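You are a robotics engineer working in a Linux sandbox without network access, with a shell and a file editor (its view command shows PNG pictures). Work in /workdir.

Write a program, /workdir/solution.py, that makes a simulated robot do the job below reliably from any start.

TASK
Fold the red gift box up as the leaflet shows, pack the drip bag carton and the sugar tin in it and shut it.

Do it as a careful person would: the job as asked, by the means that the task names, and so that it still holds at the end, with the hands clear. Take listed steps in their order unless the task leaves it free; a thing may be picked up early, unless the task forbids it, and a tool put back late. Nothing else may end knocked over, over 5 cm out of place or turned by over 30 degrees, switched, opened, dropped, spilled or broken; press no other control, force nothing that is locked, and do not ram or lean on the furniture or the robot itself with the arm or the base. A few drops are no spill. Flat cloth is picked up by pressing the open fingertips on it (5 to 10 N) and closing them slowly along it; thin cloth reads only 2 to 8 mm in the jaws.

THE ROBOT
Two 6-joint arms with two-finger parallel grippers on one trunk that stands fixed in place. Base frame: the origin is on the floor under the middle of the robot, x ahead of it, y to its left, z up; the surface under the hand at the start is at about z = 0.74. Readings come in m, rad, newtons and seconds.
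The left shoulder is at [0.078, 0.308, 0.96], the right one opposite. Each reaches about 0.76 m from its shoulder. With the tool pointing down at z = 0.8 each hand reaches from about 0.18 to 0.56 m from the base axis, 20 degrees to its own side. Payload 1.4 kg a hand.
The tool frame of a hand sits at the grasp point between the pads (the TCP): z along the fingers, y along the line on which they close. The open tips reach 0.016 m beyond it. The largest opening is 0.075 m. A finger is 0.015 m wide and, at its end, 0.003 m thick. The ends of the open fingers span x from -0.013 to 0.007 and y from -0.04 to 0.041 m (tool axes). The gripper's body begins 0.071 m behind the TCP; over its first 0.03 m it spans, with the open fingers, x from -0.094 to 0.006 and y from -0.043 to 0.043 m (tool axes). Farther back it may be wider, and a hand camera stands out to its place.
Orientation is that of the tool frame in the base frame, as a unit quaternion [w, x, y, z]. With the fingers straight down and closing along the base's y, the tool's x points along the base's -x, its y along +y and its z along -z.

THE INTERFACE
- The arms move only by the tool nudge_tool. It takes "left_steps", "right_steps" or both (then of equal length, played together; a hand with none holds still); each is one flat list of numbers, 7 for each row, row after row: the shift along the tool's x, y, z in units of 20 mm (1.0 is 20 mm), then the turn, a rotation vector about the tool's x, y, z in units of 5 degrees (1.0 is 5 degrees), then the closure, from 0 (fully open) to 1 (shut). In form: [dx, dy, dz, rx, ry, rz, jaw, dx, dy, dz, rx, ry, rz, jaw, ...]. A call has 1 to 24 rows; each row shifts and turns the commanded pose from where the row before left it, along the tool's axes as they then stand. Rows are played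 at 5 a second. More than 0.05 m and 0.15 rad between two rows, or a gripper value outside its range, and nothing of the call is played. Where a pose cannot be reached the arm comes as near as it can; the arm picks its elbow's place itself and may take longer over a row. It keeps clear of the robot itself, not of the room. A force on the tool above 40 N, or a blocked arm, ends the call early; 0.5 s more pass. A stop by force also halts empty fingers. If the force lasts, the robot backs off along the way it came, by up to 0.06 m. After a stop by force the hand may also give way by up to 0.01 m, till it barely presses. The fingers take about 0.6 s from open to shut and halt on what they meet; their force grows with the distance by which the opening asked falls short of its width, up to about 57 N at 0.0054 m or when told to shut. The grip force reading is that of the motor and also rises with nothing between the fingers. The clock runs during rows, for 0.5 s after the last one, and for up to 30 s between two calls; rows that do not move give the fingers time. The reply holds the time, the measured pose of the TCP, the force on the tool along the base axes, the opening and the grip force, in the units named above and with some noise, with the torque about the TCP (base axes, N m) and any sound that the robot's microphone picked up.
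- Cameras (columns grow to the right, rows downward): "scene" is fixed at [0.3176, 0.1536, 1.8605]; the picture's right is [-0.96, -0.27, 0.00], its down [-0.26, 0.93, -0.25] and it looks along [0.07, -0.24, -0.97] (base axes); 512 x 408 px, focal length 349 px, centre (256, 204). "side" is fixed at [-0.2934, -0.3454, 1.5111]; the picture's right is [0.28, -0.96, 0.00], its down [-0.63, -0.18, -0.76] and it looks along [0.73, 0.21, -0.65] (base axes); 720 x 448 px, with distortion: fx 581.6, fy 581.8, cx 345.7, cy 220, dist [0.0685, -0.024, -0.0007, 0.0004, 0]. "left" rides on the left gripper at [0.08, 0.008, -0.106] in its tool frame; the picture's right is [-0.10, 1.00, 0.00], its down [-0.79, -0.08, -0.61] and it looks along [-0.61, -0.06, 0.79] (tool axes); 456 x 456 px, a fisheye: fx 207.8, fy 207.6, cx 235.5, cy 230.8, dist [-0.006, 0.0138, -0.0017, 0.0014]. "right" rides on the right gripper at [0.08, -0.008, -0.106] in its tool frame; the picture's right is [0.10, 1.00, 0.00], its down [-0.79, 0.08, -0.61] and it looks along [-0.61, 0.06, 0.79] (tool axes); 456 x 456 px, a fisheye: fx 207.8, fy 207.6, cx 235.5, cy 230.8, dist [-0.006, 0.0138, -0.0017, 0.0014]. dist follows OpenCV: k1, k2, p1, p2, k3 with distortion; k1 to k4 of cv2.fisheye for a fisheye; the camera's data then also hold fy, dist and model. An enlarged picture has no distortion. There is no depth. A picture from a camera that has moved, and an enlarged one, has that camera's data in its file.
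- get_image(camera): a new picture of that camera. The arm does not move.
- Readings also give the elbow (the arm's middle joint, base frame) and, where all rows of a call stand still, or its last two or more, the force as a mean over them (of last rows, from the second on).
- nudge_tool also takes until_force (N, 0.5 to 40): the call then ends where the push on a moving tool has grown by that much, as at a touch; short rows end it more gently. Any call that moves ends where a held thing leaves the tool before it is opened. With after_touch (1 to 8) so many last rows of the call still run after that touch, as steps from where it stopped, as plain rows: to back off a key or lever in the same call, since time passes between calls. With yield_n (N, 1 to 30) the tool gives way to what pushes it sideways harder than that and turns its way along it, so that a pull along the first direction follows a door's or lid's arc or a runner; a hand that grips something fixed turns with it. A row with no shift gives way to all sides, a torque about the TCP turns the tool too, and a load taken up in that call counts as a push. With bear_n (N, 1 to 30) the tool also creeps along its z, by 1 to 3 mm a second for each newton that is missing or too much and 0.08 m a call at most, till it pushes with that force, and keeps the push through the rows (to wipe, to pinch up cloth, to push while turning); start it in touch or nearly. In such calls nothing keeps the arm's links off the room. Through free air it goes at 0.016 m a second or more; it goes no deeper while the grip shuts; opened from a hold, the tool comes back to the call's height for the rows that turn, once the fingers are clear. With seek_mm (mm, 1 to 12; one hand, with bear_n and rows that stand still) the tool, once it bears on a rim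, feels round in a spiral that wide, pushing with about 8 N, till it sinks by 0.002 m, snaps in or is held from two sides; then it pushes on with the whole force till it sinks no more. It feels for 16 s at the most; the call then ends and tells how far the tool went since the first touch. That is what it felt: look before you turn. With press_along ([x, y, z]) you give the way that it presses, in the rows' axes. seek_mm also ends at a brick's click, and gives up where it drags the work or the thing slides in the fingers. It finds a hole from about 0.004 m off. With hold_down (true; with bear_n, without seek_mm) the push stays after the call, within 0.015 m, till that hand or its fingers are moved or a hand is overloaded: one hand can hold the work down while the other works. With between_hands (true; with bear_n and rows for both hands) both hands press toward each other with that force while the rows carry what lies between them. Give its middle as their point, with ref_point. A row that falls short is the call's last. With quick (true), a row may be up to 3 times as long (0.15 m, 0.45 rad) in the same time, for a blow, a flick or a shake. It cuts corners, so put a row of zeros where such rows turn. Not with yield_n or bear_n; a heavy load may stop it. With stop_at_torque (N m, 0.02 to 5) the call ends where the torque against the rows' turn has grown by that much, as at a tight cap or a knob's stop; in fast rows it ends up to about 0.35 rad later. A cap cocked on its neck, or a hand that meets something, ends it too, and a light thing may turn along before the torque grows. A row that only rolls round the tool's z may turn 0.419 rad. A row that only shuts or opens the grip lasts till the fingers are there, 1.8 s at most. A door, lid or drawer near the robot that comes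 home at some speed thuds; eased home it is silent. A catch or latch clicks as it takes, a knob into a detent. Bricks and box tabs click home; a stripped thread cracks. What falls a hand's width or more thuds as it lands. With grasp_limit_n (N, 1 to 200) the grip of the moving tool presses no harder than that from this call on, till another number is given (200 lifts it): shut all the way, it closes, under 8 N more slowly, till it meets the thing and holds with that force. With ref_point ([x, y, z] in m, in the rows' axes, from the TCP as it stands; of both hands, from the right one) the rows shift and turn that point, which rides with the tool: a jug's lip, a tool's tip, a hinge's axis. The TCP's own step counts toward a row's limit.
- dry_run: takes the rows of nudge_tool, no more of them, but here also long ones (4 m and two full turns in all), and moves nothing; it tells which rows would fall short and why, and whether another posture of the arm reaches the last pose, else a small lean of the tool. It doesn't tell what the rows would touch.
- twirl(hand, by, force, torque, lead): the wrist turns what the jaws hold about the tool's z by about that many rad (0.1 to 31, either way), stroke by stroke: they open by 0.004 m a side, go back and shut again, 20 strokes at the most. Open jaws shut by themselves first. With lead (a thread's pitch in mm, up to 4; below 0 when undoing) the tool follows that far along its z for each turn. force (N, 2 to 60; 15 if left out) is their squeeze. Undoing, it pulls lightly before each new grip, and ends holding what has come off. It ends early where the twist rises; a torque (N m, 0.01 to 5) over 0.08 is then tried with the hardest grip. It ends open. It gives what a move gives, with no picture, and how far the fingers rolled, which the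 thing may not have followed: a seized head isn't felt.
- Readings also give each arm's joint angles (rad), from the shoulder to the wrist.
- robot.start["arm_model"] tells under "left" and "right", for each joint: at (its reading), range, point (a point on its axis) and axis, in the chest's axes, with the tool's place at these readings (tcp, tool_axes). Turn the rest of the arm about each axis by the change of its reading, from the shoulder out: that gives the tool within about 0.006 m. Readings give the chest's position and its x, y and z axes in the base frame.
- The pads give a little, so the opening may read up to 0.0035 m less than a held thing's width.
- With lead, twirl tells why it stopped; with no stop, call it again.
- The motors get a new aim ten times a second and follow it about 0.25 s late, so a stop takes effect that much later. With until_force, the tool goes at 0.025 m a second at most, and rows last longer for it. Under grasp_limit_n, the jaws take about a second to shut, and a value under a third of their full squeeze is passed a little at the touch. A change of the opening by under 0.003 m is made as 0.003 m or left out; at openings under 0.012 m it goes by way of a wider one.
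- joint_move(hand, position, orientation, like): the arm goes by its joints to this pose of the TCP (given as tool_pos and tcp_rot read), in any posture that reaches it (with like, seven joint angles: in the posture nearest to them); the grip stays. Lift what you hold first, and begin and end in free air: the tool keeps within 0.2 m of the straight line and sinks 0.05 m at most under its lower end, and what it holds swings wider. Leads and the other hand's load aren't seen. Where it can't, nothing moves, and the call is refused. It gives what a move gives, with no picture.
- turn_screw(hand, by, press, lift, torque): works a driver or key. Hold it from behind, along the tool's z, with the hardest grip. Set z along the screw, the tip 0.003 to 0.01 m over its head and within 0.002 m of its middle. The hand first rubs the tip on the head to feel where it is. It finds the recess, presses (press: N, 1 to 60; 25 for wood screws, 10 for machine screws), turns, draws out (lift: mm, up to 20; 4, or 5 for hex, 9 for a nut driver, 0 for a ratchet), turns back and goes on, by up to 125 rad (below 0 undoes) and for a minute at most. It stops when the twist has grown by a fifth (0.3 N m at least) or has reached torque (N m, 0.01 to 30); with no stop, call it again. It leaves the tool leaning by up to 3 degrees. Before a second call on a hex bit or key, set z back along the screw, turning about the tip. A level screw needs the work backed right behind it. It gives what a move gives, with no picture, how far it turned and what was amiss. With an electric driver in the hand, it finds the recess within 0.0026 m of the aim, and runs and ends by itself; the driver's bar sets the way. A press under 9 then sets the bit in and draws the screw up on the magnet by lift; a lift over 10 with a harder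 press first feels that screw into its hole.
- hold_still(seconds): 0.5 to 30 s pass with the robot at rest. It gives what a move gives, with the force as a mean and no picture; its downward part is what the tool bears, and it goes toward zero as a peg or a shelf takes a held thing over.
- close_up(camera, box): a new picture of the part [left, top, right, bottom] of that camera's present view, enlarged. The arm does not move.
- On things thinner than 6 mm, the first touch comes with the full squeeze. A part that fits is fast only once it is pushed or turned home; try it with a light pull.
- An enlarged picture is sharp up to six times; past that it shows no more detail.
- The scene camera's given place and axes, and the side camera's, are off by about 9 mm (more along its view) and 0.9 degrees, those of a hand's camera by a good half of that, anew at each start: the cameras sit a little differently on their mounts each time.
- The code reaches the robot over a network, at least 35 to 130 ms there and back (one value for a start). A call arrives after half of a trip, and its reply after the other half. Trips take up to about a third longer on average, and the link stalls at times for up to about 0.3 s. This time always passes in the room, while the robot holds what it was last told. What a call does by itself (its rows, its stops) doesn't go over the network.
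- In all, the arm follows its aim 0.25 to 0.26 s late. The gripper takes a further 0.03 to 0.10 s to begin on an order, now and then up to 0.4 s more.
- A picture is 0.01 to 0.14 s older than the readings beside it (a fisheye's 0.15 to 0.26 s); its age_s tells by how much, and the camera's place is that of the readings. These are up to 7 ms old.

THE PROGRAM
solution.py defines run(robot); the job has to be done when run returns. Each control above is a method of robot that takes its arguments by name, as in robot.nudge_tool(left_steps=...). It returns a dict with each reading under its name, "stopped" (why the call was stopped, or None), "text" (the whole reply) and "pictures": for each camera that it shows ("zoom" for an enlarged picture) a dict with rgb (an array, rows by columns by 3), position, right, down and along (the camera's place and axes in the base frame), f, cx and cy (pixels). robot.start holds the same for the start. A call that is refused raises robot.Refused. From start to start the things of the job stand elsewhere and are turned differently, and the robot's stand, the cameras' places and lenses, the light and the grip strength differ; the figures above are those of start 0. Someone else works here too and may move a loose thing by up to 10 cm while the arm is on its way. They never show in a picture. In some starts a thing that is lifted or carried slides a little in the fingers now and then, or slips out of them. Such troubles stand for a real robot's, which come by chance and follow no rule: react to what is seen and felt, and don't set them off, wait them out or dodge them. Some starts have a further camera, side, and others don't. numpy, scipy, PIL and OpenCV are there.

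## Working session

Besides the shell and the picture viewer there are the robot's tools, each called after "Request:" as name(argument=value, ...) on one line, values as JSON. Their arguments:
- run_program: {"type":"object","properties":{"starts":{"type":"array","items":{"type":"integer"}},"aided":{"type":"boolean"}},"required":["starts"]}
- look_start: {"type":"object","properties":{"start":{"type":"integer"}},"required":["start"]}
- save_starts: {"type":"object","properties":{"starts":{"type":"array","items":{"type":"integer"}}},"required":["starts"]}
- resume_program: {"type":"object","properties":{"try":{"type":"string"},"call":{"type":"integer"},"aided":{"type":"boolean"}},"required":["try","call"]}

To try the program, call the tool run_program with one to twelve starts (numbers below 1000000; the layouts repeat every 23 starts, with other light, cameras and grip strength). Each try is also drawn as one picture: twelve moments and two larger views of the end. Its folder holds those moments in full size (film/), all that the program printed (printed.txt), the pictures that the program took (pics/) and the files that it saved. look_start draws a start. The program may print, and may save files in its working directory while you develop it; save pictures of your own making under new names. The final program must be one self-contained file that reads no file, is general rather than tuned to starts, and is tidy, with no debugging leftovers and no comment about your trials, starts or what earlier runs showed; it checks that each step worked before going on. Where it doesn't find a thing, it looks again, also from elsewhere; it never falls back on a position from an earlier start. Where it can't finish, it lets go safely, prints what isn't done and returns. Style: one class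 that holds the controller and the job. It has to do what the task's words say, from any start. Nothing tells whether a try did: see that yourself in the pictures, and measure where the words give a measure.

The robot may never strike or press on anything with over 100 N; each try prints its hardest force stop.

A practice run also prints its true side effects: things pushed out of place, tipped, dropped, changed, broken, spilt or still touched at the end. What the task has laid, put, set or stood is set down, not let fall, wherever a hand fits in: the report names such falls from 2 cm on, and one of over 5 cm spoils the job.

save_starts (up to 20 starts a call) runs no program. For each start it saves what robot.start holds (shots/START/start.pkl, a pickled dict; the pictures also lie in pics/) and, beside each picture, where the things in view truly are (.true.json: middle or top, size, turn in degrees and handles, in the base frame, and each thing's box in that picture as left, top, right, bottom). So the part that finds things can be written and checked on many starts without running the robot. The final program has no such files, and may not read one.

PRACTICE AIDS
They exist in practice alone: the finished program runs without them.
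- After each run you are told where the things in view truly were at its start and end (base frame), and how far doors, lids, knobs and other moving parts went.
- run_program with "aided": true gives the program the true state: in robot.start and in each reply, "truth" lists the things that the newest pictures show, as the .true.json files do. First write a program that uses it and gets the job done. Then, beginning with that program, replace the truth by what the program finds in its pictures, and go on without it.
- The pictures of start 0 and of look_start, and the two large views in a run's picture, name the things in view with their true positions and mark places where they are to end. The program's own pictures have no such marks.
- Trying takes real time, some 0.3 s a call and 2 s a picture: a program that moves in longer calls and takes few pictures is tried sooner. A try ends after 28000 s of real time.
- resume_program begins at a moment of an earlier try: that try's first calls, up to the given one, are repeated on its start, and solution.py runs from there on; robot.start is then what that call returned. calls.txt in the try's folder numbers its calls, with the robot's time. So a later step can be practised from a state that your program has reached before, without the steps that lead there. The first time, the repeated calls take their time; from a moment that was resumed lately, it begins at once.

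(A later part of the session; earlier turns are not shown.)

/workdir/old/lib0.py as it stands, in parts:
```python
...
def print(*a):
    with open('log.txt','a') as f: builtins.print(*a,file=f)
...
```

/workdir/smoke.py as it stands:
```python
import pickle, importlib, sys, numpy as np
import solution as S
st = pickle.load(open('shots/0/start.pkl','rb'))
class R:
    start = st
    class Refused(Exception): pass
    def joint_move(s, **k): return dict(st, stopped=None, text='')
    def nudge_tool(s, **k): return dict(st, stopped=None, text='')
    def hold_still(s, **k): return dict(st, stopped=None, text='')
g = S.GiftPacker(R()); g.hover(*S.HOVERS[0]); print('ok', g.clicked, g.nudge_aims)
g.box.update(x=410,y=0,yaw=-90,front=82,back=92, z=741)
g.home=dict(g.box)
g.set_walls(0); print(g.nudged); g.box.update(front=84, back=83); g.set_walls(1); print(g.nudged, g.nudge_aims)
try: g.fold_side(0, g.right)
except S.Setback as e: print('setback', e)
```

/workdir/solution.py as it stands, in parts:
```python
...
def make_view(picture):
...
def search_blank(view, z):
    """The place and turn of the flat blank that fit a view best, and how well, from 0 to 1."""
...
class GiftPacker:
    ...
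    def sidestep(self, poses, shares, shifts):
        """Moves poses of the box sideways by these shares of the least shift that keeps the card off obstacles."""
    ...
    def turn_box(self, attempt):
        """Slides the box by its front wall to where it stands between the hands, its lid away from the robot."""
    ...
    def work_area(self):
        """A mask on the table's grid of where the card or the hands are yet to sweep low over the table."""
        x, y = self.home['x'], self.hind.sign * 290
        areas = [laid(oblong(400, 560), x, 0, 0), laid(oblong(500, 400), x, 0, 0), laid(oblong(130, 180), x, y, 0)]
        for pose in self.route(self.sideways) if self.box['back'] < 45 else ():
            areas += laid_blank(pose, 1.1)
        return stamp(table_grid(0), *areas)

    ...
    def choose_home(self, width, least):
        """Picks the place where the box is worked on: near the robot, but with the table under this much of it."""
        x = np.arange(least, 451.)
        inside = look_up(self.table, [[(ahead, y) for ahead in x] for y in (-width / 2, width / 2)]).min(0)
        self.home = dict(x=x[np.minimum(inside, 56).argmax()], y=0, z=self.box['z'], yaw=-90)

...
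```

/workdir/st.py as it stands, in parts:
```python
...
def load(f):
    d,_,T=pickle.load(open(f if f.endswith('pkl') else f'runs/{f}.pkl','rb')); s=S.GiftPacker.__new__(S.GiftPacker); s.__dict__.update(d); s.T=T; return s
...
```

Request:
resume_program(try="097_start156", call=558, aided=true)

```text
start 156: the program ran to its end; ended at 1589 s after 80 calls; force stops 3, the hardest at 40 N; side effects: none; picture: runs/101_start156/film.png
truly, at the start (base frame, m): red gift box middle [0.377, 0.013, 0.744], turned -37.0 degrees; drip bag carton middle [0.378, 0.374, 0.752], turned 43.0 degrees; red gift box inside top [0.379, 0.017, 0.746], turned -37.0 degrees; sugar tin middle [0.557, -0.22, 0.752], turned 47.0 degrees; red gift box left lid wing middle [0.395, 0.208, 0.744], turned to 0.0 degrees (shut 90.0, open 0.0); red gift box right front ear middle [0.417, -0.121, 0.744], turned to -0.0 degrees (shut 90.0, open 0.0); red gift box left back ear middle [0.337, 0.148, 0.744], turned to 0.0 degrees (shut 90.0, open 0.0); red gift box left inner wall middle [0.228, 0.128, 0.744], turned to 0.0 degrees (shut 90.0, open 0.0)
truly, at the end (base frame, m): red gift box middle [0.405, 0.001, 0.744], turned -92.0 degrees; drip bag carton middle [0.378, 0.46, 0.752], turned 42.0 degrees; red gift box inside top [0.409, 0.001, 0.746], turned -92.0 degrees; sugar tin middle [0.519, -0.357, 0.752], turned 37.0 degrees; red gift box right lid wing middle [0.488, -0.106, 0.846], turned to 0.1 degrees (shut 90.0, open 0.0); red gift box left wall top middle [0.409, 0.091, 0.803], turned to 93.2 degrees (shut 90.0, open 0.0); red gift box right wall top middle [0.402, -0.089, 0.803], turned to 92.8 degrees (shut 90.0, open 0.0); red gift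 box left lid wing middle [0.495, 0.101, 0.846], turned to 0.4 degrees (shut 90.0, open 0.0); red gift box left front ear middle [0.378, 0.092, 0.773], turned to 89.5 degrees (shut 90.0, open 0.0); red gift box left outer wall middle [0.409, 0.095, 0.774], turned to 89.5 degrees (shut 90.0, open 0.0); red gift box right outer wall middle [0.402, -0.092, 0.774], turned to 89.5 degrees (shut 90.0, open 0.0); red gift box left inner wall middle [0.408, 0.087, 0.774], turned to 86.1 degrees (shut 90.0, open 0.0); red gift box right inner wall middle [0.402, -0.085, 0.774], turned to 86.5 degrees (shut 90.0, open 0.0); red gift box left back ear middle [0.439, 0.09, 0.773], turned to 89.5 degrees (shut 90.0, open 0.0); red gift box front wall middle [0.351, 0.003, 0.774], turned to 89.4 degrees (shut 90.0, open 0.0)
truly, parts that move: red gift box left lid wing turns from 90 (shut) to 0 (open) degrees: 0 at the start, 0 to 0.5 on the way, 0.4 at the end; red gift box right front ear turns from 90 (shut) to 0 (open) degrees: -0 at the start, -0 to -0 on the way, -0 at the end; red gift box left back ear turns from 90 (shut) to 0 (open) degrees: 0 at the start, 0 to 90 on the way, 89.5 at the end; red gift box left inner wall turns from 90 (shut) to 0 (open) degrees: 0 at the start, 0 to 111.4 on the way, 86.1 at the end; red gift box left wall top turns from 90 (shut) to 0 (open) degrees: 34.9 at the start, 34.9 to 94.5 on the way, 93.2 at the end; red gift box right lid wing turns from 90 (shut) to 0 (open) degrees: 0.1 at the start, 0.1 to 0.1 on the way, 0.1 at the end; red gift box left outer wall turns from 90 (shut) to 0 (open) degrees: 51.8 at the start, 51.8 to 90.4 on the way, 89.5 at the end; red gift box right wall top turns from 90 (shut) to 0 (open) degrees: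 92.8 at the start, 92.8 to 92.9 on the way, 92.8 at the end
```

```bash
cd /workdir && ./L | cut -c1-200
```

```text
[565] dwell dbox [1 0 0 0 0] back=89 front=89 LI=62 LO=88 LT=90
[567] dwell dbox [0 0 0 0 0] LI=92 LT=67
 STOPPED 574 stopped in row 2 (right hand): the force on the tool passed its limit at 40 N (the readings are from after the stop); the commanded pose is now the measured one
 STOPPED 587 stopped in row 2 (right hand): the force on the tool passed its limit at 40 N (the readings are from after the stop); the commanded pose is now the measured one
 STOPPED 598 stopped in row 2 (right hand): the force on the tool passed its limit at 40 N (the readings are from after the stop); the commanded pose is now the measured one
 HEARD 624 heard: click, click
[638] end dbox [1 7 0 -1 0] LI=86 LO=90 LT=93
```

```bash
cd /workdir && sed -i 's/^g.home=dict(g.box)/g.home=dict(g.box); g.bare_table=g.obstacles=S.stamp(S.table_grid(0)); g.hind,g.fore=g.arms/' smoke.py && cat >> smoke.py <<'E'
try: g.turn_box(0)
except S.Setback as e: print('setback', e)
print(g.sidestep([g.box],[1],-1*np.arange(0,61,10))[0]['y']); g.table=g.obstacles+60; g.choose_home(460,400); g.sideways=g.box; g.box['back']=0; print(g.home, g.work_area().sum())
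E
./mk && python smoke.py && awk 'length>120{print FILENAME": "FNR}' solution.py; python -m pyflakes solution.py 2>&1 | head; cat > unused.py <<'E'
import ast,re,collections
src=open('solution.py').read(); t=ast.parse(src); words=collections.Counter(re.findall(r'\w+',src))
names=[n.name for n in ast.walk(t) if isinstance(n,(ast.FunctionDef,ast.ClassDef))]+[x.id for n in t.body if isinstance(n,ast.Assign) for x in ast.walk(n.targets[0]) if isinstance(x,ast.Name)]
print('unused',[n for n in names if words[n]<2])
for f in ast.walk(t):
    if isinstance(f,ast.FunctionDef):
        st={x.id for x in ast.walk(f) if isinstance(x,ast.Name) and isinstance(x.ctx,ast.Store)}|{a.arg for a in f.args.args}; ld={x.id for x in ast.walk(f) if isinstance(x,ast.Name) and isinstance(x.ctx,ast.Load)}
        if st-ld-{'_','self','attempt'}: print(f.name,st-ld-{'_','self','attempt'})
import builtins
defined=set(names)|set(dir(builtins))|{x.id for x in ast.walk(t) if isinstance(x,ast.Name) and isinstance(x.ctx,ast.Store)}|{a.arg for a in ast.walk(t) if isinstance(a,ast.arg)}|{(a.asname or a.name) for a in ast.walk(t) if isinstance(a,ast.alias)}|{h.name for h in ast.walk(t) if isinstance(h,ast.ExceptHandler)}
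print('undefined',{x.id for x in ast.walk(t) if isinstance(x,ast.Name)}-defined)
at=[x for x in ast.walk(t) if isinstance(x,ast.Attribute) and isinstance(x.value,ast.Name) and x.value.id=='self']
print('no attr',{x.attr for x in at}-{x.attr for x in at if isinstance(x.ctx,ast.Store)}-set(names))
E
python unused.py; python - <<'E'
import solution as S,pickle
st=pickle.load(open('shots/0/start.pkl','rb')); print(S.search_blank(S.make_view(st['pictures']['scene']),741))
E
```

```text
ok False {('back', 1): 85, ('back', -1): 89, ('front', 1): 85, ('front', -1): 89}
{'back': np.int64(-1), 'front': np.int64(1)}
{'back': np.int64(1), 'front': np.int64(1)} {('back', 1): 85, ('back', -1): np.float64(91.5), ('front', 1): np.float64(87.5), ('front', -1): 89}
setback the tabs are not home
setback the fingers did not shut on one panel
-162.2736553567264
{'x': np.float64(400.0), 'y': 0, 'z': 741, 'yaw': -90} 19655.0
python3.13: No module named pyflakes
unused ['__init__']
undefined set()
no attr set()
(np.float32(0.9285875), np.float64(484.0), np.float64(-68.0), -99)
```

Request:
run_program(starts=[161,162,163,164,165,166,167,168,176,179,180,186])

```text
start 161: the program ran to its end; ended at 1588 s after 616 calls; force stops 0; side effects: none; picture: runs/102_start161/film.png
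truly, at the start (base frame, m): red gift box middle [0.478, -0.076, 0.75], turned -97.0 degrees; drip bag carton middle [0.609, 0.228, 0.757], turned 20.0 degrees; red gift box inside top [0.482, -0.077, 0.751], turned -97.0 degrees; sugar tin middle [0.293, -0.398, 0.757], turned -60.0 degrees; red gift box right inner wall middle [0.454, -0.263, 0.75], turned to 0.0 degrees (shut 90.0, open 0.0); red gift box right front ear middle [0.382, -0.179, 0.75], turned to -0.0 degrees (shut 90.0, open 0.0); red gift box right wall top middle [0.458, -0.231, 0.75], turned to 0.0 degrees (shut 90.0, open 0.0); red gift box right outer wall middle [0.462, -0.198, 0.75], turned to -0.0 degrees (shut 90.0, open 0.0); red gift box right back ear middle [0.545, -0.2, 0.75], turned to 0.0 degrees (shut 90.0, open 0.0); red gift box front wall middle [0.396, -0.066, 0.75], turned to 0.0 degrees (shut 90.0, open 0.0); red gift box back wall middle [0.561, -0.087, 0.75], turned to -0.0 degrees (shut 90.0, open 0.0); red gift box right lid wing middle [0.629, -0.2, 0.75], turned to 0.0 degrees (shut 90.0, open 0.0); leaflet middle [0.64, -0.488, 0.881], turned -119.0 degrees; red gift box left front ear middle [0.411, 0.047, 0.75], turned to -0.0 degrees (shut 90.0, open 0.0); red gift box lid middle [0.642, -0.098, 0.75], turned to -0.0 degrees (shut 90.0, open 0.0); red gift box left outer wall middle [0.494, 0.046, 0.75], turned to -0.0 degrees (shut 90.0, open 0.0)
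truly, at the end (base frame, m): red gift box middle [0.414, -0.005, 0.75], turned -91.0 degrees; drip bag carton middle [0.412, -0.005, 0.76], turned -93.0 degrees; red gift box inside top [0.418, -0.005, 0.751], turned -91.0 degrees; sugar tin middle [0.412, -0.002, 0.778], turned 88.0 degrees; leaflet middle [0.64, -0.488, 0.881], turned -119.0 degrees; red gift box right wall top middle [0.412, -0.095, 0.809], turned to 92.8 degrees (shut 90.0, open 0.0); red gift box left wall top middle [0.417, 0.085, 0.809], turned to 93.6 degrees (shut 90.0, open 0.0); red gift box right front ear middle [0.381, -0.094, 0.778], turned to 89.5 degrees (shut 90.0, open 0.0); red gift box right outer wall middle [0.412, -0.098, 0.78], turned to 89.5 degrees (shut 90.0, open 0.0); red gift box left front ear middle [0.386, 0.086, 0.778], turned to 89.5 degrees (shut 90.0, open 0.0); red gift box right inner wall middle [0.412, -0.091, 0.779], turned to 86.5 degrees (shut 90.0, open 0.0); red gift box left outer wall middle [0.417, 0.089, 0.78], turned to 89.5 degrees (shut 90.0, open 0.0); red gift box right lid wing middle [0.413, -0.086, 0.785], turned to 92.6 degrees (shut 90.0, open 0.0); red gift box right back ear middle [0.442, -0.096, 0.777], turned to 89.5 degrees (shut 90.0, open 0.0); red gift box left inner wall middle [0.416, 0.081, 0.779], turned to 85.7 degrees (shut 90.0, open 0.0); red gift box left lid wing middle [0.417, 0.076, 0.785], turned to 92.1 degrees (shut 90.0, open 0.0)
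truly, parts that move: red gift box right inner wall turns from 90 (shut) to 0 (open) degrees: 0 at the start, 0 to 108.9 on the way, 86.5 at the end; red gift box right front ear turns from 90 (shut) to 0 (open) degrees: -0 at the start, -30.2 to 160.3 on the way, 89.5 at the end; red gift box right wall top turns from 90 (shut) to 0 (open) degrees: 0 at the start, 0 to 98.7 on the way, 92.8 at the end; red gift box right outer wall turns from 90 (shut) to 0 (open) degrees: -0 at the start, -0.1 to 90.4 on the way, 89.5 at the end; red gift box right back ear turns from 90 (shut) to 0 (open) degrees: 0 at the start, -75.3 to 149 on the way, 89.5 at the end; red gift box front wall turns from 90 (shut) to 0 (open) degrees: 0 at the start, 0 to 147.5 on the way, 89.2 at the end; red gift box back wall turns from 90 (shut) to 0 (open) degrees: -0 at the start, -0.2 to 160.1 on the way, 91.2 at the end; red gift box right lid wing turns from 90 (shut) to 0 (open) degrees: 0 at the start, 0 to 158.4 on the way, 92.6 at the end
The box is folded, packed and shut.

start 162: the program ran to its end; ended at 1703 s after 663 calls; force stops 1, the hardest at 41 N; side effects: none; picture: runs/102_start162/film.png
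truly, at the start (base frame, m): red gift box middle [0.446, -0.007, 0.734], turned -59.0 degrees; drip bag carton middle [0.507, 0.315, 0.742], turned -146.0 degrees; red gift box inside top [0.45, -0.004, 0.736], turned -59.0 degrees; sugar tin middle [0.461, -0.354, 0.742], turned -160.0 degrees; red gift box left front ear middle [0.317, 0.048, 0.734], turned to -0.0 degrees (shut 90.0, open 0.0); red gift box left wall top middle [0.365, 0.127, 0.734], turned to 0.0 degrees (shut 90.0, open 0.0); red gift box left outer wall middle [0.382, 0.099, 0.734], turned to -0.0 degrees (shut 90.0, open 0.0); red gift box left inner wall middle [0.348, 0.154, 0.734], turned to 0.0 degrees (shut 90.0, open 0.0); red gift box front wall middle [0.375, -0.05, 0.734], turned to 0.0 degrees (shut 90.0, open 0.0); red gift box right front ear middle [0.435, -0.146, 0.734], turned to -0.0 degrees (shut 90.0, open 0.0); red gift box left back ear middle [0.457, 0.133, 0.734], turned to 0.0 degrees (shut 90.0, open 0.0); red gift box right outer wall middle [0.51, -0.112, 0.734], turned to -0.0 degrees (shut 90.0, open 0.0); red gift box back wall middle [0.518, 0.037, 0.734], turned to -0.0 degrees (shut 90.0, open 0.0); red gift box right wall top middle [0.527, -0.14, 0.734], turned to 0.0 degrees (shut 90.0, open 0.0); red gift box left lid wing middle [0.534, 0.168, 0.734], turned to 0.0 degrees (shut 90.0, open 0.0); red gift box right inner wall middle [0.544, -0.167, 0.734], turned to 0.0 degrees (shut 90.0, open 0.0)
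truly, at the end (base frame, m): red gift box middle [0.416, 0.004, 0.734], turned -90.0 degrees; drip bag carton middle [0.414, 0.005, 0.745], turned 90.0 degrees; red gift box inside top [0.42, 0.004, 0.736], turned -90.0 degrees; sugar tin middle [0.416, 0.005, 0.763], turned -90.0 degrees; red gift box right wall top middle [0.416, -0.086, 0.793], turned to 93.6 degrees (shut 90.0, open 0.0); red gift box left wall top middle [0.416, 0.094, 0.793], turned to 92.7 degrees (shut 90.0, open 0.0); red gift box right front ear middle [0.385, -0.086, 0.763], turned to 89.5 degrees (shut 90.0, open 0.0); red gift box right outer wall middle [0.416, -0.089, 0.764], turned to 89.5 degrees (shut 90.0, open 0.0); red gift box left front ear middle [0.385, 0.094, 0.763], turned to 89.5 degrees (shut 90.0, open 0.0); red gift box left outer wall middle [0.416, 0.098, 0.764], turned to 89.5 degrees (shut 90.0, open 0.0); red gift box right inner wall middle [0.416, -0.082, 0.764], turned to 85.7 degrees (shut 90.0, open 0.0); red gift box right lid wing middle [0.417, -0.077, 0.769], turned to 92.8 degrees (shut 90.0, open 0.0); red gift box left inner wall middle [0.416, 0.091, 0.764], turned to 86.6 degrees (shut 90.0, open 0.0); red gift box left lid wing middle [0.417, 0.085, 0.769], turned to 92.7 degrees (shut 90.0, open 0.0); red gift box right back ear middle [0.446, -0.086, 0.762], turned to 89.5 degrees (shut 90.0, open 0.0); red gift box left back ear middle [0.446, 0.094, 0.762], turned to 89.5 degrees (shut 90.0, open 0.0)
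truly, parts that move: red gift box left front ear turns from 90 (shut) to 0 (open) degrees: -0 at the start, -27.9 to 154.1 on the way, 89.5 at the end; red gift box left wall top turns from 90 (shut) to 0 (open) degrees: 0 at the start, 0 to 95 on the way, 92.7 at the end; red gift box left outer wall turns from 90 (shut) to 0 (open) degrees: -0 at the start, -0 to 90.5 on the way, 89.5 at the end; red gift box left inner wall turns from 90 (shut) to 0 (open) degrees: 0 at the start, 0 to 135.2 on the way, 86.6 at the end; red gift box front wall turns from 90 (shut) to 0 (open) degrees: 0 at the start, 0 to 146.9 on the way, 89.2 at the end; red gift box right front ear turns from 90 (shut) to 0 (open) degrees: -0 at the start, -27.9 to 156.9 on the way, 89.5 at the end; red gift box left back ear turns from 90 (shut) to 0 (open) degrees: 0 at the start, -75.8 to 171.6 on the way, 89.5 at the end; red gift box right outer wall turns from 90 (shut) to 0 (open) degrees: -0 at the start, -0 to 90.4 on the way, 89.5 at the end
folding the left side: stopped in row 2 (left hand): the force on the tool passed its limit at 41 N (the readings are from after the stop); the commanded pose is now the measured one
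The box is folded, packed and shut.

start 163: the program ran to its end; ended at 1637 s after 659 calls; force stops 0; side effects: none; picture: runs/102_start163/film.png
truly, at the start (base frame, m): red gift box middle [0.315, 0.004, 0.736], turned -73.0 degrees; drip bag carton middle [0.353, 0.331, 0.743], turned -40.0 degrees; red gift box inside top [0.318, 0.005, 0.737], turned -73.0 degrees; sugar tin middle [0.501, -0.225, 0.743], turned -54.0 degrees; red gift box left back ear middle [0.359, 0.137, 0.736], turned to 0.0 degrees (shut 90.0, open 0.0); red gift box left lid wing middle [0.442, 0.152, 0.736], turned to 0.0 degrees (shut 90.0, open 0.0); red gift box left wall top middle [0.268, 0.153, 0.736], turned to 0.0 degrees (shut 90.0, open 0.0); red gift box left inner wall middle [0.258, 0.183, 0.736], turned to 0.0 degrees (shut 90.0, open 0.0); red gift box left outer wall middle [0.278, 0.121, 0.736], turned to -0.0 degrees (shut 90.0, open 0.0); red gift box back wall middle [0.394, 0.029, 0.736], turned to -0.0 degrees (shut 90.0, open 0.0); red gift box lid middle [0.472, 0.053, 0.736], turned to -0.0 degrees (shut 90.0, open 0.0); red gift box left front ear middle [0.202, 0.088, 0.736], turned to -0.0 degrees (shut 90.0, open 0.0); red gift box tuck flap middle [0.547, 0.077, 0.736], turned to -0.0 degrees (shut 90.0, open 0.0); red gift box front wall middle [0.235, -0.021, 0.736], turned to 0.0 degrees (shut 90.0, open 0.0); red gift box right lid wing middle [0.504, -0.045, 0.736], turned to 0.0 degrees (shut 90.0, open 0.0); red gift box right back ear middle [0.427, -0.08, 0.736], turned to 0.0 degrees (shut 90.0, open 0.0)
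truly, at the end (base frame, m): red gift box middle [0.407, 0.006, 0.736], turned -89.0 degrees; drip bag carton middle [0.403, 0.003, 0.746], turned -90.0 degrees; red gift box inside top [0.411, 0.006, 0.737], turned -89.0 degrees; sugar tin middle [0.406, 0.009, 0.764], turned 90.0 degrees; red gift box right wall top middle [0.408, -0.084, 0.795], turned to 93.6 degrees (shut 90.0, open 0.0); red gift box left wall top middle [0.406, 0.096, 0.795], turned to 93.6 degrees (shut 90.0, open 0.0); red gift box right front ear middle [0.377, -0.085, 0.764], turned to 89.5 degrees (shut 90.0, open 0.0); red gift box right outer wall middle [0.408, -0.088, 0.765], turned to 89.5 degrees (shut 90.0, open 0.0); red gift box left front ear middle [0.376, 0.096, 0.764], turned to 89.5 degrees (shut 90.0, open 0.0); red gift box left outer wall middle [0.406, 0.099, 0.765], turned to 89.5 degrees (shut 90.0, open 0.0); red gift box right inner wall middle [0.408, -0.081, 0.765], turned to 85.7 degrees (shut 90.0, open 0.0); red gift box right lid wing middle [0.409, -0.075, 0.771], turned to 94.3 degrees (shut 90.0, open 0.0); red gift box right back ear middle [0.438, -0.084, 0.763], turned to 89.5 degrees (shut 90.0, open 0.0); red gift box left inner wall middle [0.406, 0.092, 0.765], turned to 85.6 degrees (shut 90.0, open 0.0); red gift box left lid wing middle [0.407, 0.087, 0.771], turned to 91.9 degrees (shut 90.0, open 0.0); red gift box left back ear middle [0.436, 0.096, 0.763], turned to 89.5 degrees (shut 90.0, open 0.0)
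truly, parts that move: red gift box left back ear turns from 90 (shut) to 0 (open) degrees: 0 at the start, -75.2 to 153 on the way, 89.5 at the end; red gift box left lid wing turns from 90 (shut) to 0 (open) degrees: 0 at the start, 0 to 157 on the way, 91.9 at the end; red gift box left wall top turns from 90 (shut) to 0 (open) degrees: 0 at the start, 0 to 98.2 on the way, 93.6 at the end; red gift box left inner wall turns from 90 (shut) to 0 (open) degrees: 0 at the start, 0 to 108.9 on the way, 85.6 at the end; red gift box left outer wall turns from 90 (shut) to 0 (open) degrees: -0 at the start, -0.1 to 90.4 on the way, 89.5 at the end; red gift box back wall turns from 90 (shut) to 0 (open) degrees: -0 at the start, -0.1 to 160.1 on the way, 91.2 at the end; red gift box lid turns from 90 (shut) to 0 (open) degrees: -0 at the start, -66.2 to 91.3 on the way, 91.3 at the end; red gift box left front ear turns from 90 (shut) to 0 (open) degrees: -0 at the start, -27.9 to 153.9 on the way, 89.5 at the end
packing the drip bag carton: the drip bag carton is not in the fingers
The box is folded, packed and shut.

start 164: the program ran to its end; ended at 1740 s after 699 calls; force stops 0; side effects: none; picture: runs/102_start164/film.png
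truly, at the start (base frame, m): red gift box middle [0.42, 0.067, 0.749], turned -150.0 degrees; drip bag carton middle [0.504, 0.302, 0.757], turned -64.0 degrees; red gift box inside top [0.422, 0.063, 0.751], turned -150.0 degrees; sugar tin middle [0.289, -0.351, 0.757], turned 56.0 degrees; red gift box right back ear middle [0.362, -0.061, 0.749], turned to 0.0 degrees (shut 90.0, open 0.0); red gift box right lid wing middle [0.412, -0.129, 0.749], turned to 0.0 degrees (shut 90.0, open 0.0); red gift box right wall top middle [0.284, -0.01, 0.749], turned to 0.0 degrees (shut 90.0, open 0.0); red gift box right inner wall middle [0.256, -0.026, 0.749], turned to 0.0 degrees (shut 90.0, open 0.0); red gift box right outer wall middle [0.313, 0.006, 0.749], turned to -0.0 degrees (shut 90.0, open 0.0); red gift box back wall middle [0.461, -0.006, 0.749], turned to -0.0 degrees (shut 90.0, open 0.0); red gift box lid middle [0.502, -0.077, 0.749], turned to -0.0 degrees (shut 90.0, open 0.0); red gift box right front ear middle [0.281, 0.082, 0.749], turned to -0.0 degrees (shut 90.0, open 0.0); red gift box tuck flap middle [0.54, -0.145, 0.749], turned to -0.0 degrees (shut 90.0, open 0.0); red gift box front wall middle [0.379, 0.139, 0.749], turned to 0.0 degrees (shut 90.0, open 0.0); red gift box left lid wing middle [0.592, -0.026, 0.749], turned to 0.0 degrees (shut 90.0, open 0.0); red gift box left back ear middle [0.559, 0.052, 0.749], turned to 0.0 degrees (shut 90.0, open 0.0)
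truly, at the end (base frame, m): red gift box middle [0.439, -0.006, 0.749], turned -78.0 degrees; drip bag carton middle [0.436, -0.003, 0.76], turned -81.0 degrees; red gift box inside top [0.443, -0.005, 0.751], turned -78.0 degrees; sugar tin middle [0.441, -0.003, 0.778], turned -81.0 degrees; red gift box right lid wing middle [0.452, -0.086, 0.821], turned to 91.5 degrees (shut 90.0, open 0.0); red gift box right wall top middle [0.457, -0.094, 0.808], turned to 93.6 degrees (shut 90.0, open 0.0); red gift box right front ear middle [0.428, -0.1, 0.777], turned to 89.5 degrees (shut 90.0, open 0.0); red gift box right outer wall middle [0.457, -0.098, 0.779], turned to 89.6 degrees (shut 90.0, open 0.0); red gift box left wall top middle [0.42, 0.082, 0.808], turned to 92.7 degrees (shut 90.0, open 0.0); red gift box right inner wall middle [0.456, -0.091, 0.779], turned to 85.7 degrees (shut 90.0, open 0.0); red gift box left lid wing middle [0.419, 0.073, 0.821], turned to 92.8 degrees (shut 90.0, open 0.0); red gift box left outer wall middle [0.42, 0.086, 0.779], turned to 89.6 degrees (shut 90.0, open 0.0); red gift box left front ear middle [0.391, 0.076, 0.777], turned to 89.5 degrees (shut 90.0, open 0.0); red gift box right back ear middle [0.486, -0.088, 0.777], turned to 89.5 degrees (shut 90.0, open 0.0); red gift box tuck flap middle [0.381, -0.018, 0.864], turned to 44.7 degrees (shut 90.0, open 0.0); red gift box left inner wall middle [0.421, 0.079, 0.779], turned to 86.6 degrees (shut 90.0, open 0.0)
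truly, parts that move: red gift box right back ear turns from 90 (shut) to 0 (open) degrees: 0 at the start, -75.8 to 152.6 on the way, 89.5 at the end; red gift box right lid wing turns from 90 (shut) to 0 (open) degrees: 0 at the start, 0 to 156.3 on the way, 91.5 at the end; red gift box right wall top turns from 90 (shut) to 0 (open) degrees: 0 at the start, 0 to 98.4 on the way, 93.6 at the end; red gift box right inner wall turns from 90 (shut) to 0 (open) degrees: 0 at the start, 0 to 109.1 on the way, 85.7 at the end; red gift box right outer wall turns from 90 (shut) to 0 (open) degrees: -0 at the start, -0 to 90.4 on the way, 89.6 at the end; red gift box back wall turns from 90 (shut) to 0 (open) degrees: -0 at the start, -0.2 to 160.2 on the way, 91.2 at the end; red gift box lid turns from 90 (shut) to 0 (open) degrees: -0 at the start, -64.6 to 86.8 on the way, 53.7 at the end; red gift box right front ear turns from 90 (shut) to 0 (open) degrees: -0 at the start, -49 to 160.4 on the way, 89.5 at the end
Not finished (shutting the lid failed 4 times): the lid is not shut

start 165: the program ran to its end; ended at 1571 s after 612 calls; force stops 0; side effects: none; picture: runs/102_start165/film.png
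truly, at the start (base frame, m): red gift box middle [0.344, 0.077, 0.738], turned -51.0 degrees; drip bag carton middle [0.375, 0.367, 0.746], turned -17.0 degrees; red gift box inside top [0.347, 0.08, 0.74], turned -51.0 degrees; sugar tin middle [0.5, -0.23, 0.746], turned -4.0 degrees; red gift box right front ear middle [0.353, -0.063, 0.738], turned to -0.0 degrees (shut 90.0, open 0.0); red gift box front wall middle [0.28, 0.024, 0.738], turned to 0.0 degrees (shut 90.0, open 0.0); red gift box right outer wall middle [0.422, -0.018, 0.738], turned to -0.0 degrees (shut 90.0, open 0.0); red gift box right wall top middle [0.443, -0.043, 0.738], turned to 0.0 degrees (shut 90.0, open 0.0); red gift box right inner wall middle [0.463, -0.068, 0.738], turned to 0.0 degrees (shut 90.0, open 0.0); red gift box left back ear middle [0.336, 0.217, 0.738], turned to 0.0 degrees (shut 90.0, open 0.0); red gift box right back ear middle [0.48, 0.041, 0.738], turned to 0.0 degrees (shut 90.0, open 0.0); red gift box left wall top middle [0.245, 0.198, 0.738], turned to 0.0 degrees (shut 90.0, open 0.0); red gift box left outer wall middle [0.266, 0.172, 0.738], turned to -0.0 degrees (shut 90.0, open 0.0); red gift box left inner wall middle [0.225, 0.223, 0.738], turned to 0.0 degrees (shut 90.0, open 0.0); red gift box left lid wing middle [0.407, 0.262, 0.738], turned to 0.0 degrees (shut 90.0, open 0.0); red gift box left front ear middle [0.209, 0.113, 0.738], turned to -0.0 degrees (shut 90.0, open 0.0)
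truly, at the end (base frame, m): red gift box middle [0.408, 0.006, 0.738], turned -89.0 degrees; drip bag carton middle [0.408, 0.006, 0.749], turned -89.0 degrees; red gift box inside top [0.412, 0.006, 0.74], turned -89.0 degrees; sugar tin middle [0.407, 0.006, 0.767], turned 91.0 degrees; red gift box right wall top middle [0.409, -0.084, 0.797], turned to 93.0 degrees (shut 90.0, open 0.0); red gift box left wall top middle [0.407, 0.096, 0.797], turned to 93.5 degrees (shut 90.0, open 0.0); red gift box right front ear middle [0.378, -0.085, 0.767], turned to 89.5 degrees (shut 90.0, open 0.0); red gift box left front ear middle [0.376, 0.095, 0.767], turned to 89.5 degrees (shut 90.0, open 0.0); red gift box left outer wall middle [0.407, 0.099, 0.768], turned to 89.5 degrees (shut 90.0, open 0.0); red gift box right outer wall middle [0.409, -0.088, 0.768], turned to 89.5 degrees (shut 90.0, open 0.0); red gift box right inner wall middle [0.409, -0.081, 0.768], turned to 86.3 degrees (shut 90.0, open 0.0); red gift box left inner wall middle [0.407, 0.092, 0.768], turned to 85.8 degrees (shut 90.0, open 0.0); red gift box right lid wing middle [0.41, -0.076, 0.773], turned to 92.0 degrees (shut 90.0, open 0.0); red gift box left lid wing middle [0.408, 0.087, 0.773], turned to 92.0 degrees (shut 90.0, open 0.0); red gift box left back ear middle [0.436, 0.096, 0.766], turned to 89.5 degrees (shut 90.0, open 0.0); red gift box right back ear middle [0.439, -0.084, 0.766], turned to 89.5 degrees (shut 90.0, open 0.0)
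truly, parts that move: red gift box right front ear turns from 90 (shut) to 0 (open) degrees: -0 at the start, -30.2 to 157.8 on the way, 89.5 at the end; red gift box front wall turns from 90 (shut) to 0 (open) degrees: 0 at the start, 0 to 147.5 on the way, 89.2 at the end; red gift box right outer wall turns from 90 (shut) to 0 (open) degrees: -0 at the start, -0.6 to 90.4 on the way, 89.5 at the end; red gift box right wall top turns from 90 (shut) to 0 (open) degrees: 0 at the start, 0 to 98.1 on the way, 93 at the end; red gift box right inner wall turns from 90 (shut) to 0 (open) degrees: 0 at the start, 0 to 107.5 on the way, 86.3 at the end; red gift box left back ear turns from 90 (shut) to 0 (open) degrees: 0 at the start, -76.3 to 153.2 on the way, 89.5 at the end; red gift box right back ear turns from 90 (shut) to 0 (open) degrees: 0 at the start, -76.3 to 150 on the way, 89.5 at the end; red gift box left wall top turns from 90 (shut) to 0 (open) degrees: 0 at the start, 0 to 98.3 on the way, 93.5 at the end
The box is folded, packed and shut.

start 166: the program ran to its end; ended at 1598 s after 646 calls; force stops 0; side effects: none; picture: runs/102_start166/film.png
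truly, at the start (base frame, m): red gift box middle [0.436, -0.041, 0.749], turned -61.0 degrees; drip bag carton middle [0.412, 0.249, 0.756], turned -156.0 degrees; red gift box inside top [0.44, -0.039, 0.75], turned -61.0 degrees; sugar tin middle [0.654, -0.212, 0.756], turned 38.0 degrees; red gift box front wall middle [0.364, -0.081, 0.749], turned to 0.0 degrees (shut 90.0, open 0.0); red gift box right front ear middle [0.42, -0.18, 0.749], turned to -0.0 degrees (shut 90.0, open 0.0); red gift box left front ear middle [0.31, 0.019, 0.749], turned to -0.0 degrees (shut 90.0, open 0.0); red gift box right outer wall middle [0.496, -0.148, 0.749], turned to -0.0 degrees (shut 90.0, open 0.0); red gift box right wall top middle [0.512, -0.177, 0.749], turned to 0.0 degrees (shut 90.0, open 0.0); red gift box left outer wall middle [0.377, 0.067, 0.749], turned to -0.0 degrees (shut 90.0, open 0.0); red gift box right inner wall middle [0.528, -0.205, 0.749], turned to 0.0 degrees (shut 90.0, open 0.0); red gift box left wall top middle [0.361, 0.096, 0.749], turned to 0.0 degrees (shut 90.0, open 0.0); red gift box back wall middle [0.51, 0.0, 0.749], turned to -0.0 degrees (shut 90.0, open 0.0); red gift box left inner wall middle [0.345, 0.124, 0.749], turned to 0.0 degrees (shut 90.0, open 0.0); red gift box right back ear middle [0.563, -0.1, 0.749], turned to 0.0 degrees (shut 90.0, open 0.0); red gift box left back ear middle [0.453, 0.099, 0.749], turned to 0.0 degrees (shut 90.0, open 0.0)
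truly, at the end (base frame, m): red gift box middle [0.42, -0.004, 0.749], turned -86.0 degrees; drip bag carton middle [0.417, -0.006, 0.759], turned 93.0 degrees; red gift box inside top [0.424, -0.004, 0.75], turned -86.0 degrees; sugar tin middle [0.418, -0.006, 0.777], turned 94.0 degrees; red gift box left wall top middle [0.413, 0.086, 0.808], turned to 93.7 degrees (shut 90.0, open 0.0); red gift box right wall top middle [0.427, -0.094, 0.808], turned to 93.3 degrees (shut 90.0, open 0.0); red gift box right front ear middle [0.396, -0.096, 0.777], turned to 89.5 degrees (shut 90.0, open 0.0); red gift box left outer wall middle [0.413, 0.089, 0.779], turned to 89.5 degrees (shut 90.0, open 0.0); red gift box left front ear middle [0.382, 0.083, 0.777], turned to 89.5 degrees (shut 90.0, open 0.0); red gift box right outer wall middle [0.427, -0.097, 0.779], turned to 89.5 degrees (shut 90.0, open 0.0); red gift box left inner wall middle [0.413, 0.082, 0.778], turned to 85.6 degrees (shut 90.0, open 0.0); red gift box left lid wing middle [0.415, 0.076, 0.784], turned to 96.0 degrees (shut 90.0, open 0.0); red gift box left back ear middle [0.442, 0.088, 0.776], turned to 89.5 degrees (shut 90.0, open 0.0); red gift box right inner wall middle [0.427, -0.09, 0.778], turned to 86.0 degrees (shut 90.0, open 0.0); red gift box right lid wing middle [0.427, -0.085, 0.784], turned to 92.8 degrees (shut 90.0, open 0.0); red gift box right back ear middle [0.457, -0.092, 0.776], turned to 89.5 degrees (shut 90.0, open 0.0)
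truly, parts that move: red gift box front wall turns from 90 (shut) to 0 (open) degrees: 0 at the start, 0 to 147.5 on the way, 89.2 at the end; red gift box right front ear turns from 90 (shut) to 0 (open) degrees: -0 at the start, -30.5 to 156.7 on the way, 89.5 at the end; red gift box left front ear turns from 90 (shut) to 0 (open) degrees: -0 at the start, -30.5 to 155.4 on the way, 89.5 at the end; red gift box right outer wall turns from 90 (shut) to 0 (open) degrees: -0 at the start, -0.2 to 90.4 on the way, 89.5 at the end; red gift box right wall top turns from 90 (shut) to 0 (open) degrees: 0 at the start, 0 to 98.5 on the way, 93.3 at the end; red gift box left outer wall turns from 90 (shut) to 0 (open) degrees: -0 at the start, -0.2 to 90.4 on the way, 89.5 at the end; red gift box right inner wall turns from 90 (shut) to 0 (open) degrees: 0 at the start, 0 to 107 on the way, 86 at the end; red gift box left wall top turns from 90 (shut) to 0 (open) degrees: 0 at the start, 0 to 98.4 on the way, 93.7 at the end
putting the drip bag carton aside: the drip bag carton has moved
The box is folded, packed and shut.

start 167: the program ran to its end; ended at 1653 s after 657 calls; force stops 0; side effects: none; picture: runs/102_start167/film.png
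truly, at the start (base frame, m): red gift box middle [0.525, -0.054, 0.747], turned 65.0 degrees; drip bag carton middle [0.443, 0.302, 0.755], turned 60.0 degrees; red gift box inside top [0.521, -0.052, 0.749], turned 65.0 degrees; sugar tin middle [0.522, -0.341, 0.755], turned 30.0 degrees; red gift box tuck flap middle [0.304, 0.05, 0.747], turned to -0.0 degrees (shut 90.0, open 0.0); red gift box right lid wing middle [0.419, 0.111, 0.747], turned to 0.0 degrees (shut 90.0, open 0.0); red gift box lid middle [0.375, 0.017, 0.747], turned to -0.0 degrees (shut 90.0, open 0.0); red gift box right back ear middle [0.499, 0.084, 0.747], turned to 0.0 degrees (shut 90.0, open 0.0); red gift box back wall middle [0.449, -0.018, 0.747], turned to -0.0 degrees (shut 90.0, open 0.0); red gift box left lid wing middle [0.33, -0.077, 0.747], turned to 0.0 degrees (shut 90.0, open 0.0); red gift box left back ear middle [0.402, -0.122, 0.747], turned to 0.0 degrees (shut 90.0, open 0.0); red gift box right outer wall middle [0.577, 0.057, 0.747], turned to -0.0 degrees (shut 90.0, open 0.0); red gift box right wall top middle [0.591, 0.087, 0.747], turned to 0.0 degrees (shut 90.0, open 0.0); red gift box right inner wall middle [0.605, 0.116, 0.747], turned to 0.0 degrees (shut 90.0, open 0.0); red gift box left outer wall middle [0.472, -0.165, 0.747], turned to -0.0 degrees (shut 90.0, open 0.0); red gift box left wall top middle [0.458, -0.195, 0.747], turned to 0.0 degrees (shut 90.0, open 0.0)
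truly, at the end (base frame, m): red gift box middle [0.409, 0.0, 0.747], turned -90.0 degrees; drip bag carton middle [0.404, 0.004, 0.758], turned -90.0 degrees; red gift box inside top [0.413, 0.0, 0.749], turned -90.0 degrees; sugar tin middle [0.408, 0.001, 0.776], turned 90.0 degrees; red gift box left wall top middle [0.41, 0.09, 0.806], turned to 93.6 degrees (shut 90.0, open 0.0); red gift box right wall top middle [0.408, -0.09, 0.806], turned to 93.6 degrees (shut 90.0, open 0.0); red gift box left front ear middle [0.379, 0.09, 0.776], turned to 89.5 degrees (shut 90.0, open 0.0); red gift box left outer wall middle [0.41, 0.093, 0.777], turned to 89.5 degrees (shut 90.0, open 0.0); red gift box right front ear middle [0.378, -0.09, 0.776], turned to 89.5 degrees (shut 90.0, open 0.0); red gift box right outer wall middle [0.408, -0.094, 0.777], turned to 89.5 degrees (shut 90.0, open 0.0); red gift box left inner wall middle [0.41, 0.086, 0.777], turned to 85.7 degrees (shut 90.0, open 0.0); red gift box left lid wing middle [0.41, 0.081, 0.782], turned to 91.9 degrees (shut 90.0, open 0.0); red gift box right inner wall middle [0.408, -0.087, 0.777], turned to 85.7 degrees (shut 90.0, open 0.0); red gift box left back ear middle [0.439, 0.09, 0.775], turned to 89.5 degrees (shut 90.0, open 0.0); red gift box right lid wing middle [0.409, -0.08, 0.782], turned to 95.6 degrees (shut 90.0, open 0.0); red gift box right back ear middle [0.438, -0.091, 0.775], turned to 89.5 degrees (shut 90.0, open 0.0)
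truly, parts that move: red gift box tuck flap turns from 90 (shut) to 0 (open) degrees: -0 at the start, -5.3 to 124.8 on the way, 88.2 at the end; red gift box right lid wing turns from 90 (shut) to 0 (open) degrees: 0 at the start, 0 to 163.8 on the way, 95.6 at the end; red gift box lid turns from 90 (shut) to 0 (open) degrees: -0 at the start, -64.4 to 91.3 on the way, 91.3 at the end; red gift box right back ear turns from 90 (shut) to 0 (open) degrees: 0 at the start, -73.5 to 158.1 on the way, 89.5 at the end; red gift box back wall turns from 90 (shut) to 0 (open) degrees: -0 at the start, -0.1 to 159.5 on the way, 91.2 at the end; red gift box left lid wing turns from 90 (shut) to 0 (open) degrees: 0 at the start, 0 to 156.8 on the way, 91.9 at the end; red gift box left back ear turns from 90 (shut) to 0 (open) degrees: 0 at the start, -73.5 to 153.1 on the way, 89.5 at the end; red gift box right outer wall turns from 90 (shut) to 0 (open) degrees: -0 at the start, -0.1 to 90.4 on the way, 89.5 at the end
raising the front wall: the fingers did not shut on one panel
packing the sugar tin: the sugar tin has moved
The box is folded, packed and shut.

start 168: the program ran to its end; ended at 1558 s after 610 calls; force stops 0; side effects: none; picture: runs/102_start168/film.png
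truly, at the start (base frame, m): red gift box middle [0.482, -0.034, 0.736], turned -168.0 degrees; drip bag carton middle [0.461, 0.22, 0.743], turned -179.0 degrees; red gift box inside top [0.483, -0.038, 0.737], turned -168.0 degrees; sugar tin middle [0.384, -0.451, 0.743], turned -155.0 degrees; red gift box right inner wall middle [0.298, -0.073, 0.736], turned to 0.0 degrees (shut 90.0, open 0.0); red gift box right back ear middle [0.388, -0.138, 0.736], turned to 0.0 degrees (shut 90.0, open 0.0); red gift box right wall top middle [0.329, -0.066, 0.736], turned to 0.0 degrees (shut 90.0, open 0.0); red gift box right outer wall middle [0.361, -0.06, 0.736], turned to -0.0 degrees (shut 90.0, open 0.0); red gift box right lid wing middle [0.415, -0.218, 0.736], turned to 0.0 degrees (shut 90.0, open 0.0); red gift box right front ear middle [0.354, 0.023, 0.736], turned to -0.0 degrees (shut 90.0, open 0.0); red gift box back wall middle [0.499, -0.116, 0.736], turned to -0.0 degrees (shut 90.0, open 0.0); red gift box lid middle [0.516, -0.196, 0.736], turned to -0.0 degrees (shut 90.0, open 0.0); red gift box tuck flap middle [0.532, -0.272, 0.736], turned to -0.0 degrees (shut 90.0, open 0.0); red gift box front wall middle [0.464, 0.047, 0.736], turned to 0.0 degrees (shut 90.0, open 0.0); red gift box left lid wing middle [0.618, -0.175, 0.736], turned to 0.0 degrees (shut 90.0, open 0.0); red gift box left back ear middle [0.61, -0.091, 0.736], turned to 0.0 degrees (shut 90.0, open 0.0)
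truly, at the end (base frame, m): red gift box middle [0.417, -0.005, 0.736], turned -91.0 degrees; drip bag carton middle [0.414, -0.008, 0.746], turned 89.0 degrees; red gift box inside top [0.421, -0.005, 0.737], turned -91.0 degrees; sugar tin middle [0.415, -0.006, 0.764], turned -90.0 degrees; red gift box right wall top middle [0.416, -0.095, 0.794], turned to 93.7 degrees (shut 90.0, open 0.0); red gift box left wall top middle [0.418, 0.086, 0.794], turned to 93.6 degrees (shut 90.0, open 0.0); red gift box right front ear middle [0.385, -0.094, 0.764], turned to 89.5 degrees (shut 90.0, open 0.0); red gift box right outer wall middle [0.416, -0.098, 0.765], turned to 89.5 degrees (shut 90.0, open 0.0); red gift box left front ear middle [0.388, 0.086, 0.764], turned to 89.5 degrees (shut 90.0, open 0.0); red gift box right inner wall middle [0.416, -0.091, 0.765], turned to 85.6 degrees (shut 90.0, open 0.0); red gift box right lid wing middle [0.417, -0.086, 0.771], turned to 92.1 degrees (shut 90.0, open 0.0); red gift box left outer wall middle [0.418, 0.089, 0.765], turned to 89.5 degrees (shut 90.0, open 0.0); red gift box right back ear middle [0.446, -0.095, 0.763], turned to 89.5 degrees (shut 90.0, open 0.0); red gift box left inner wall middle [0.418, 0.082, 0.765], turned to 85.7 degrees (shut 90.0, open 0.0); red gift box left lid wing middle [0.419, 0.076, 0.771], turned to 93.9 degrees (shut 90.0, open 0.0); red gift box left back ear middle [0.448, 0.085, 0.763], turned to 89.5 degrees (shut 90.0, open 0.0)
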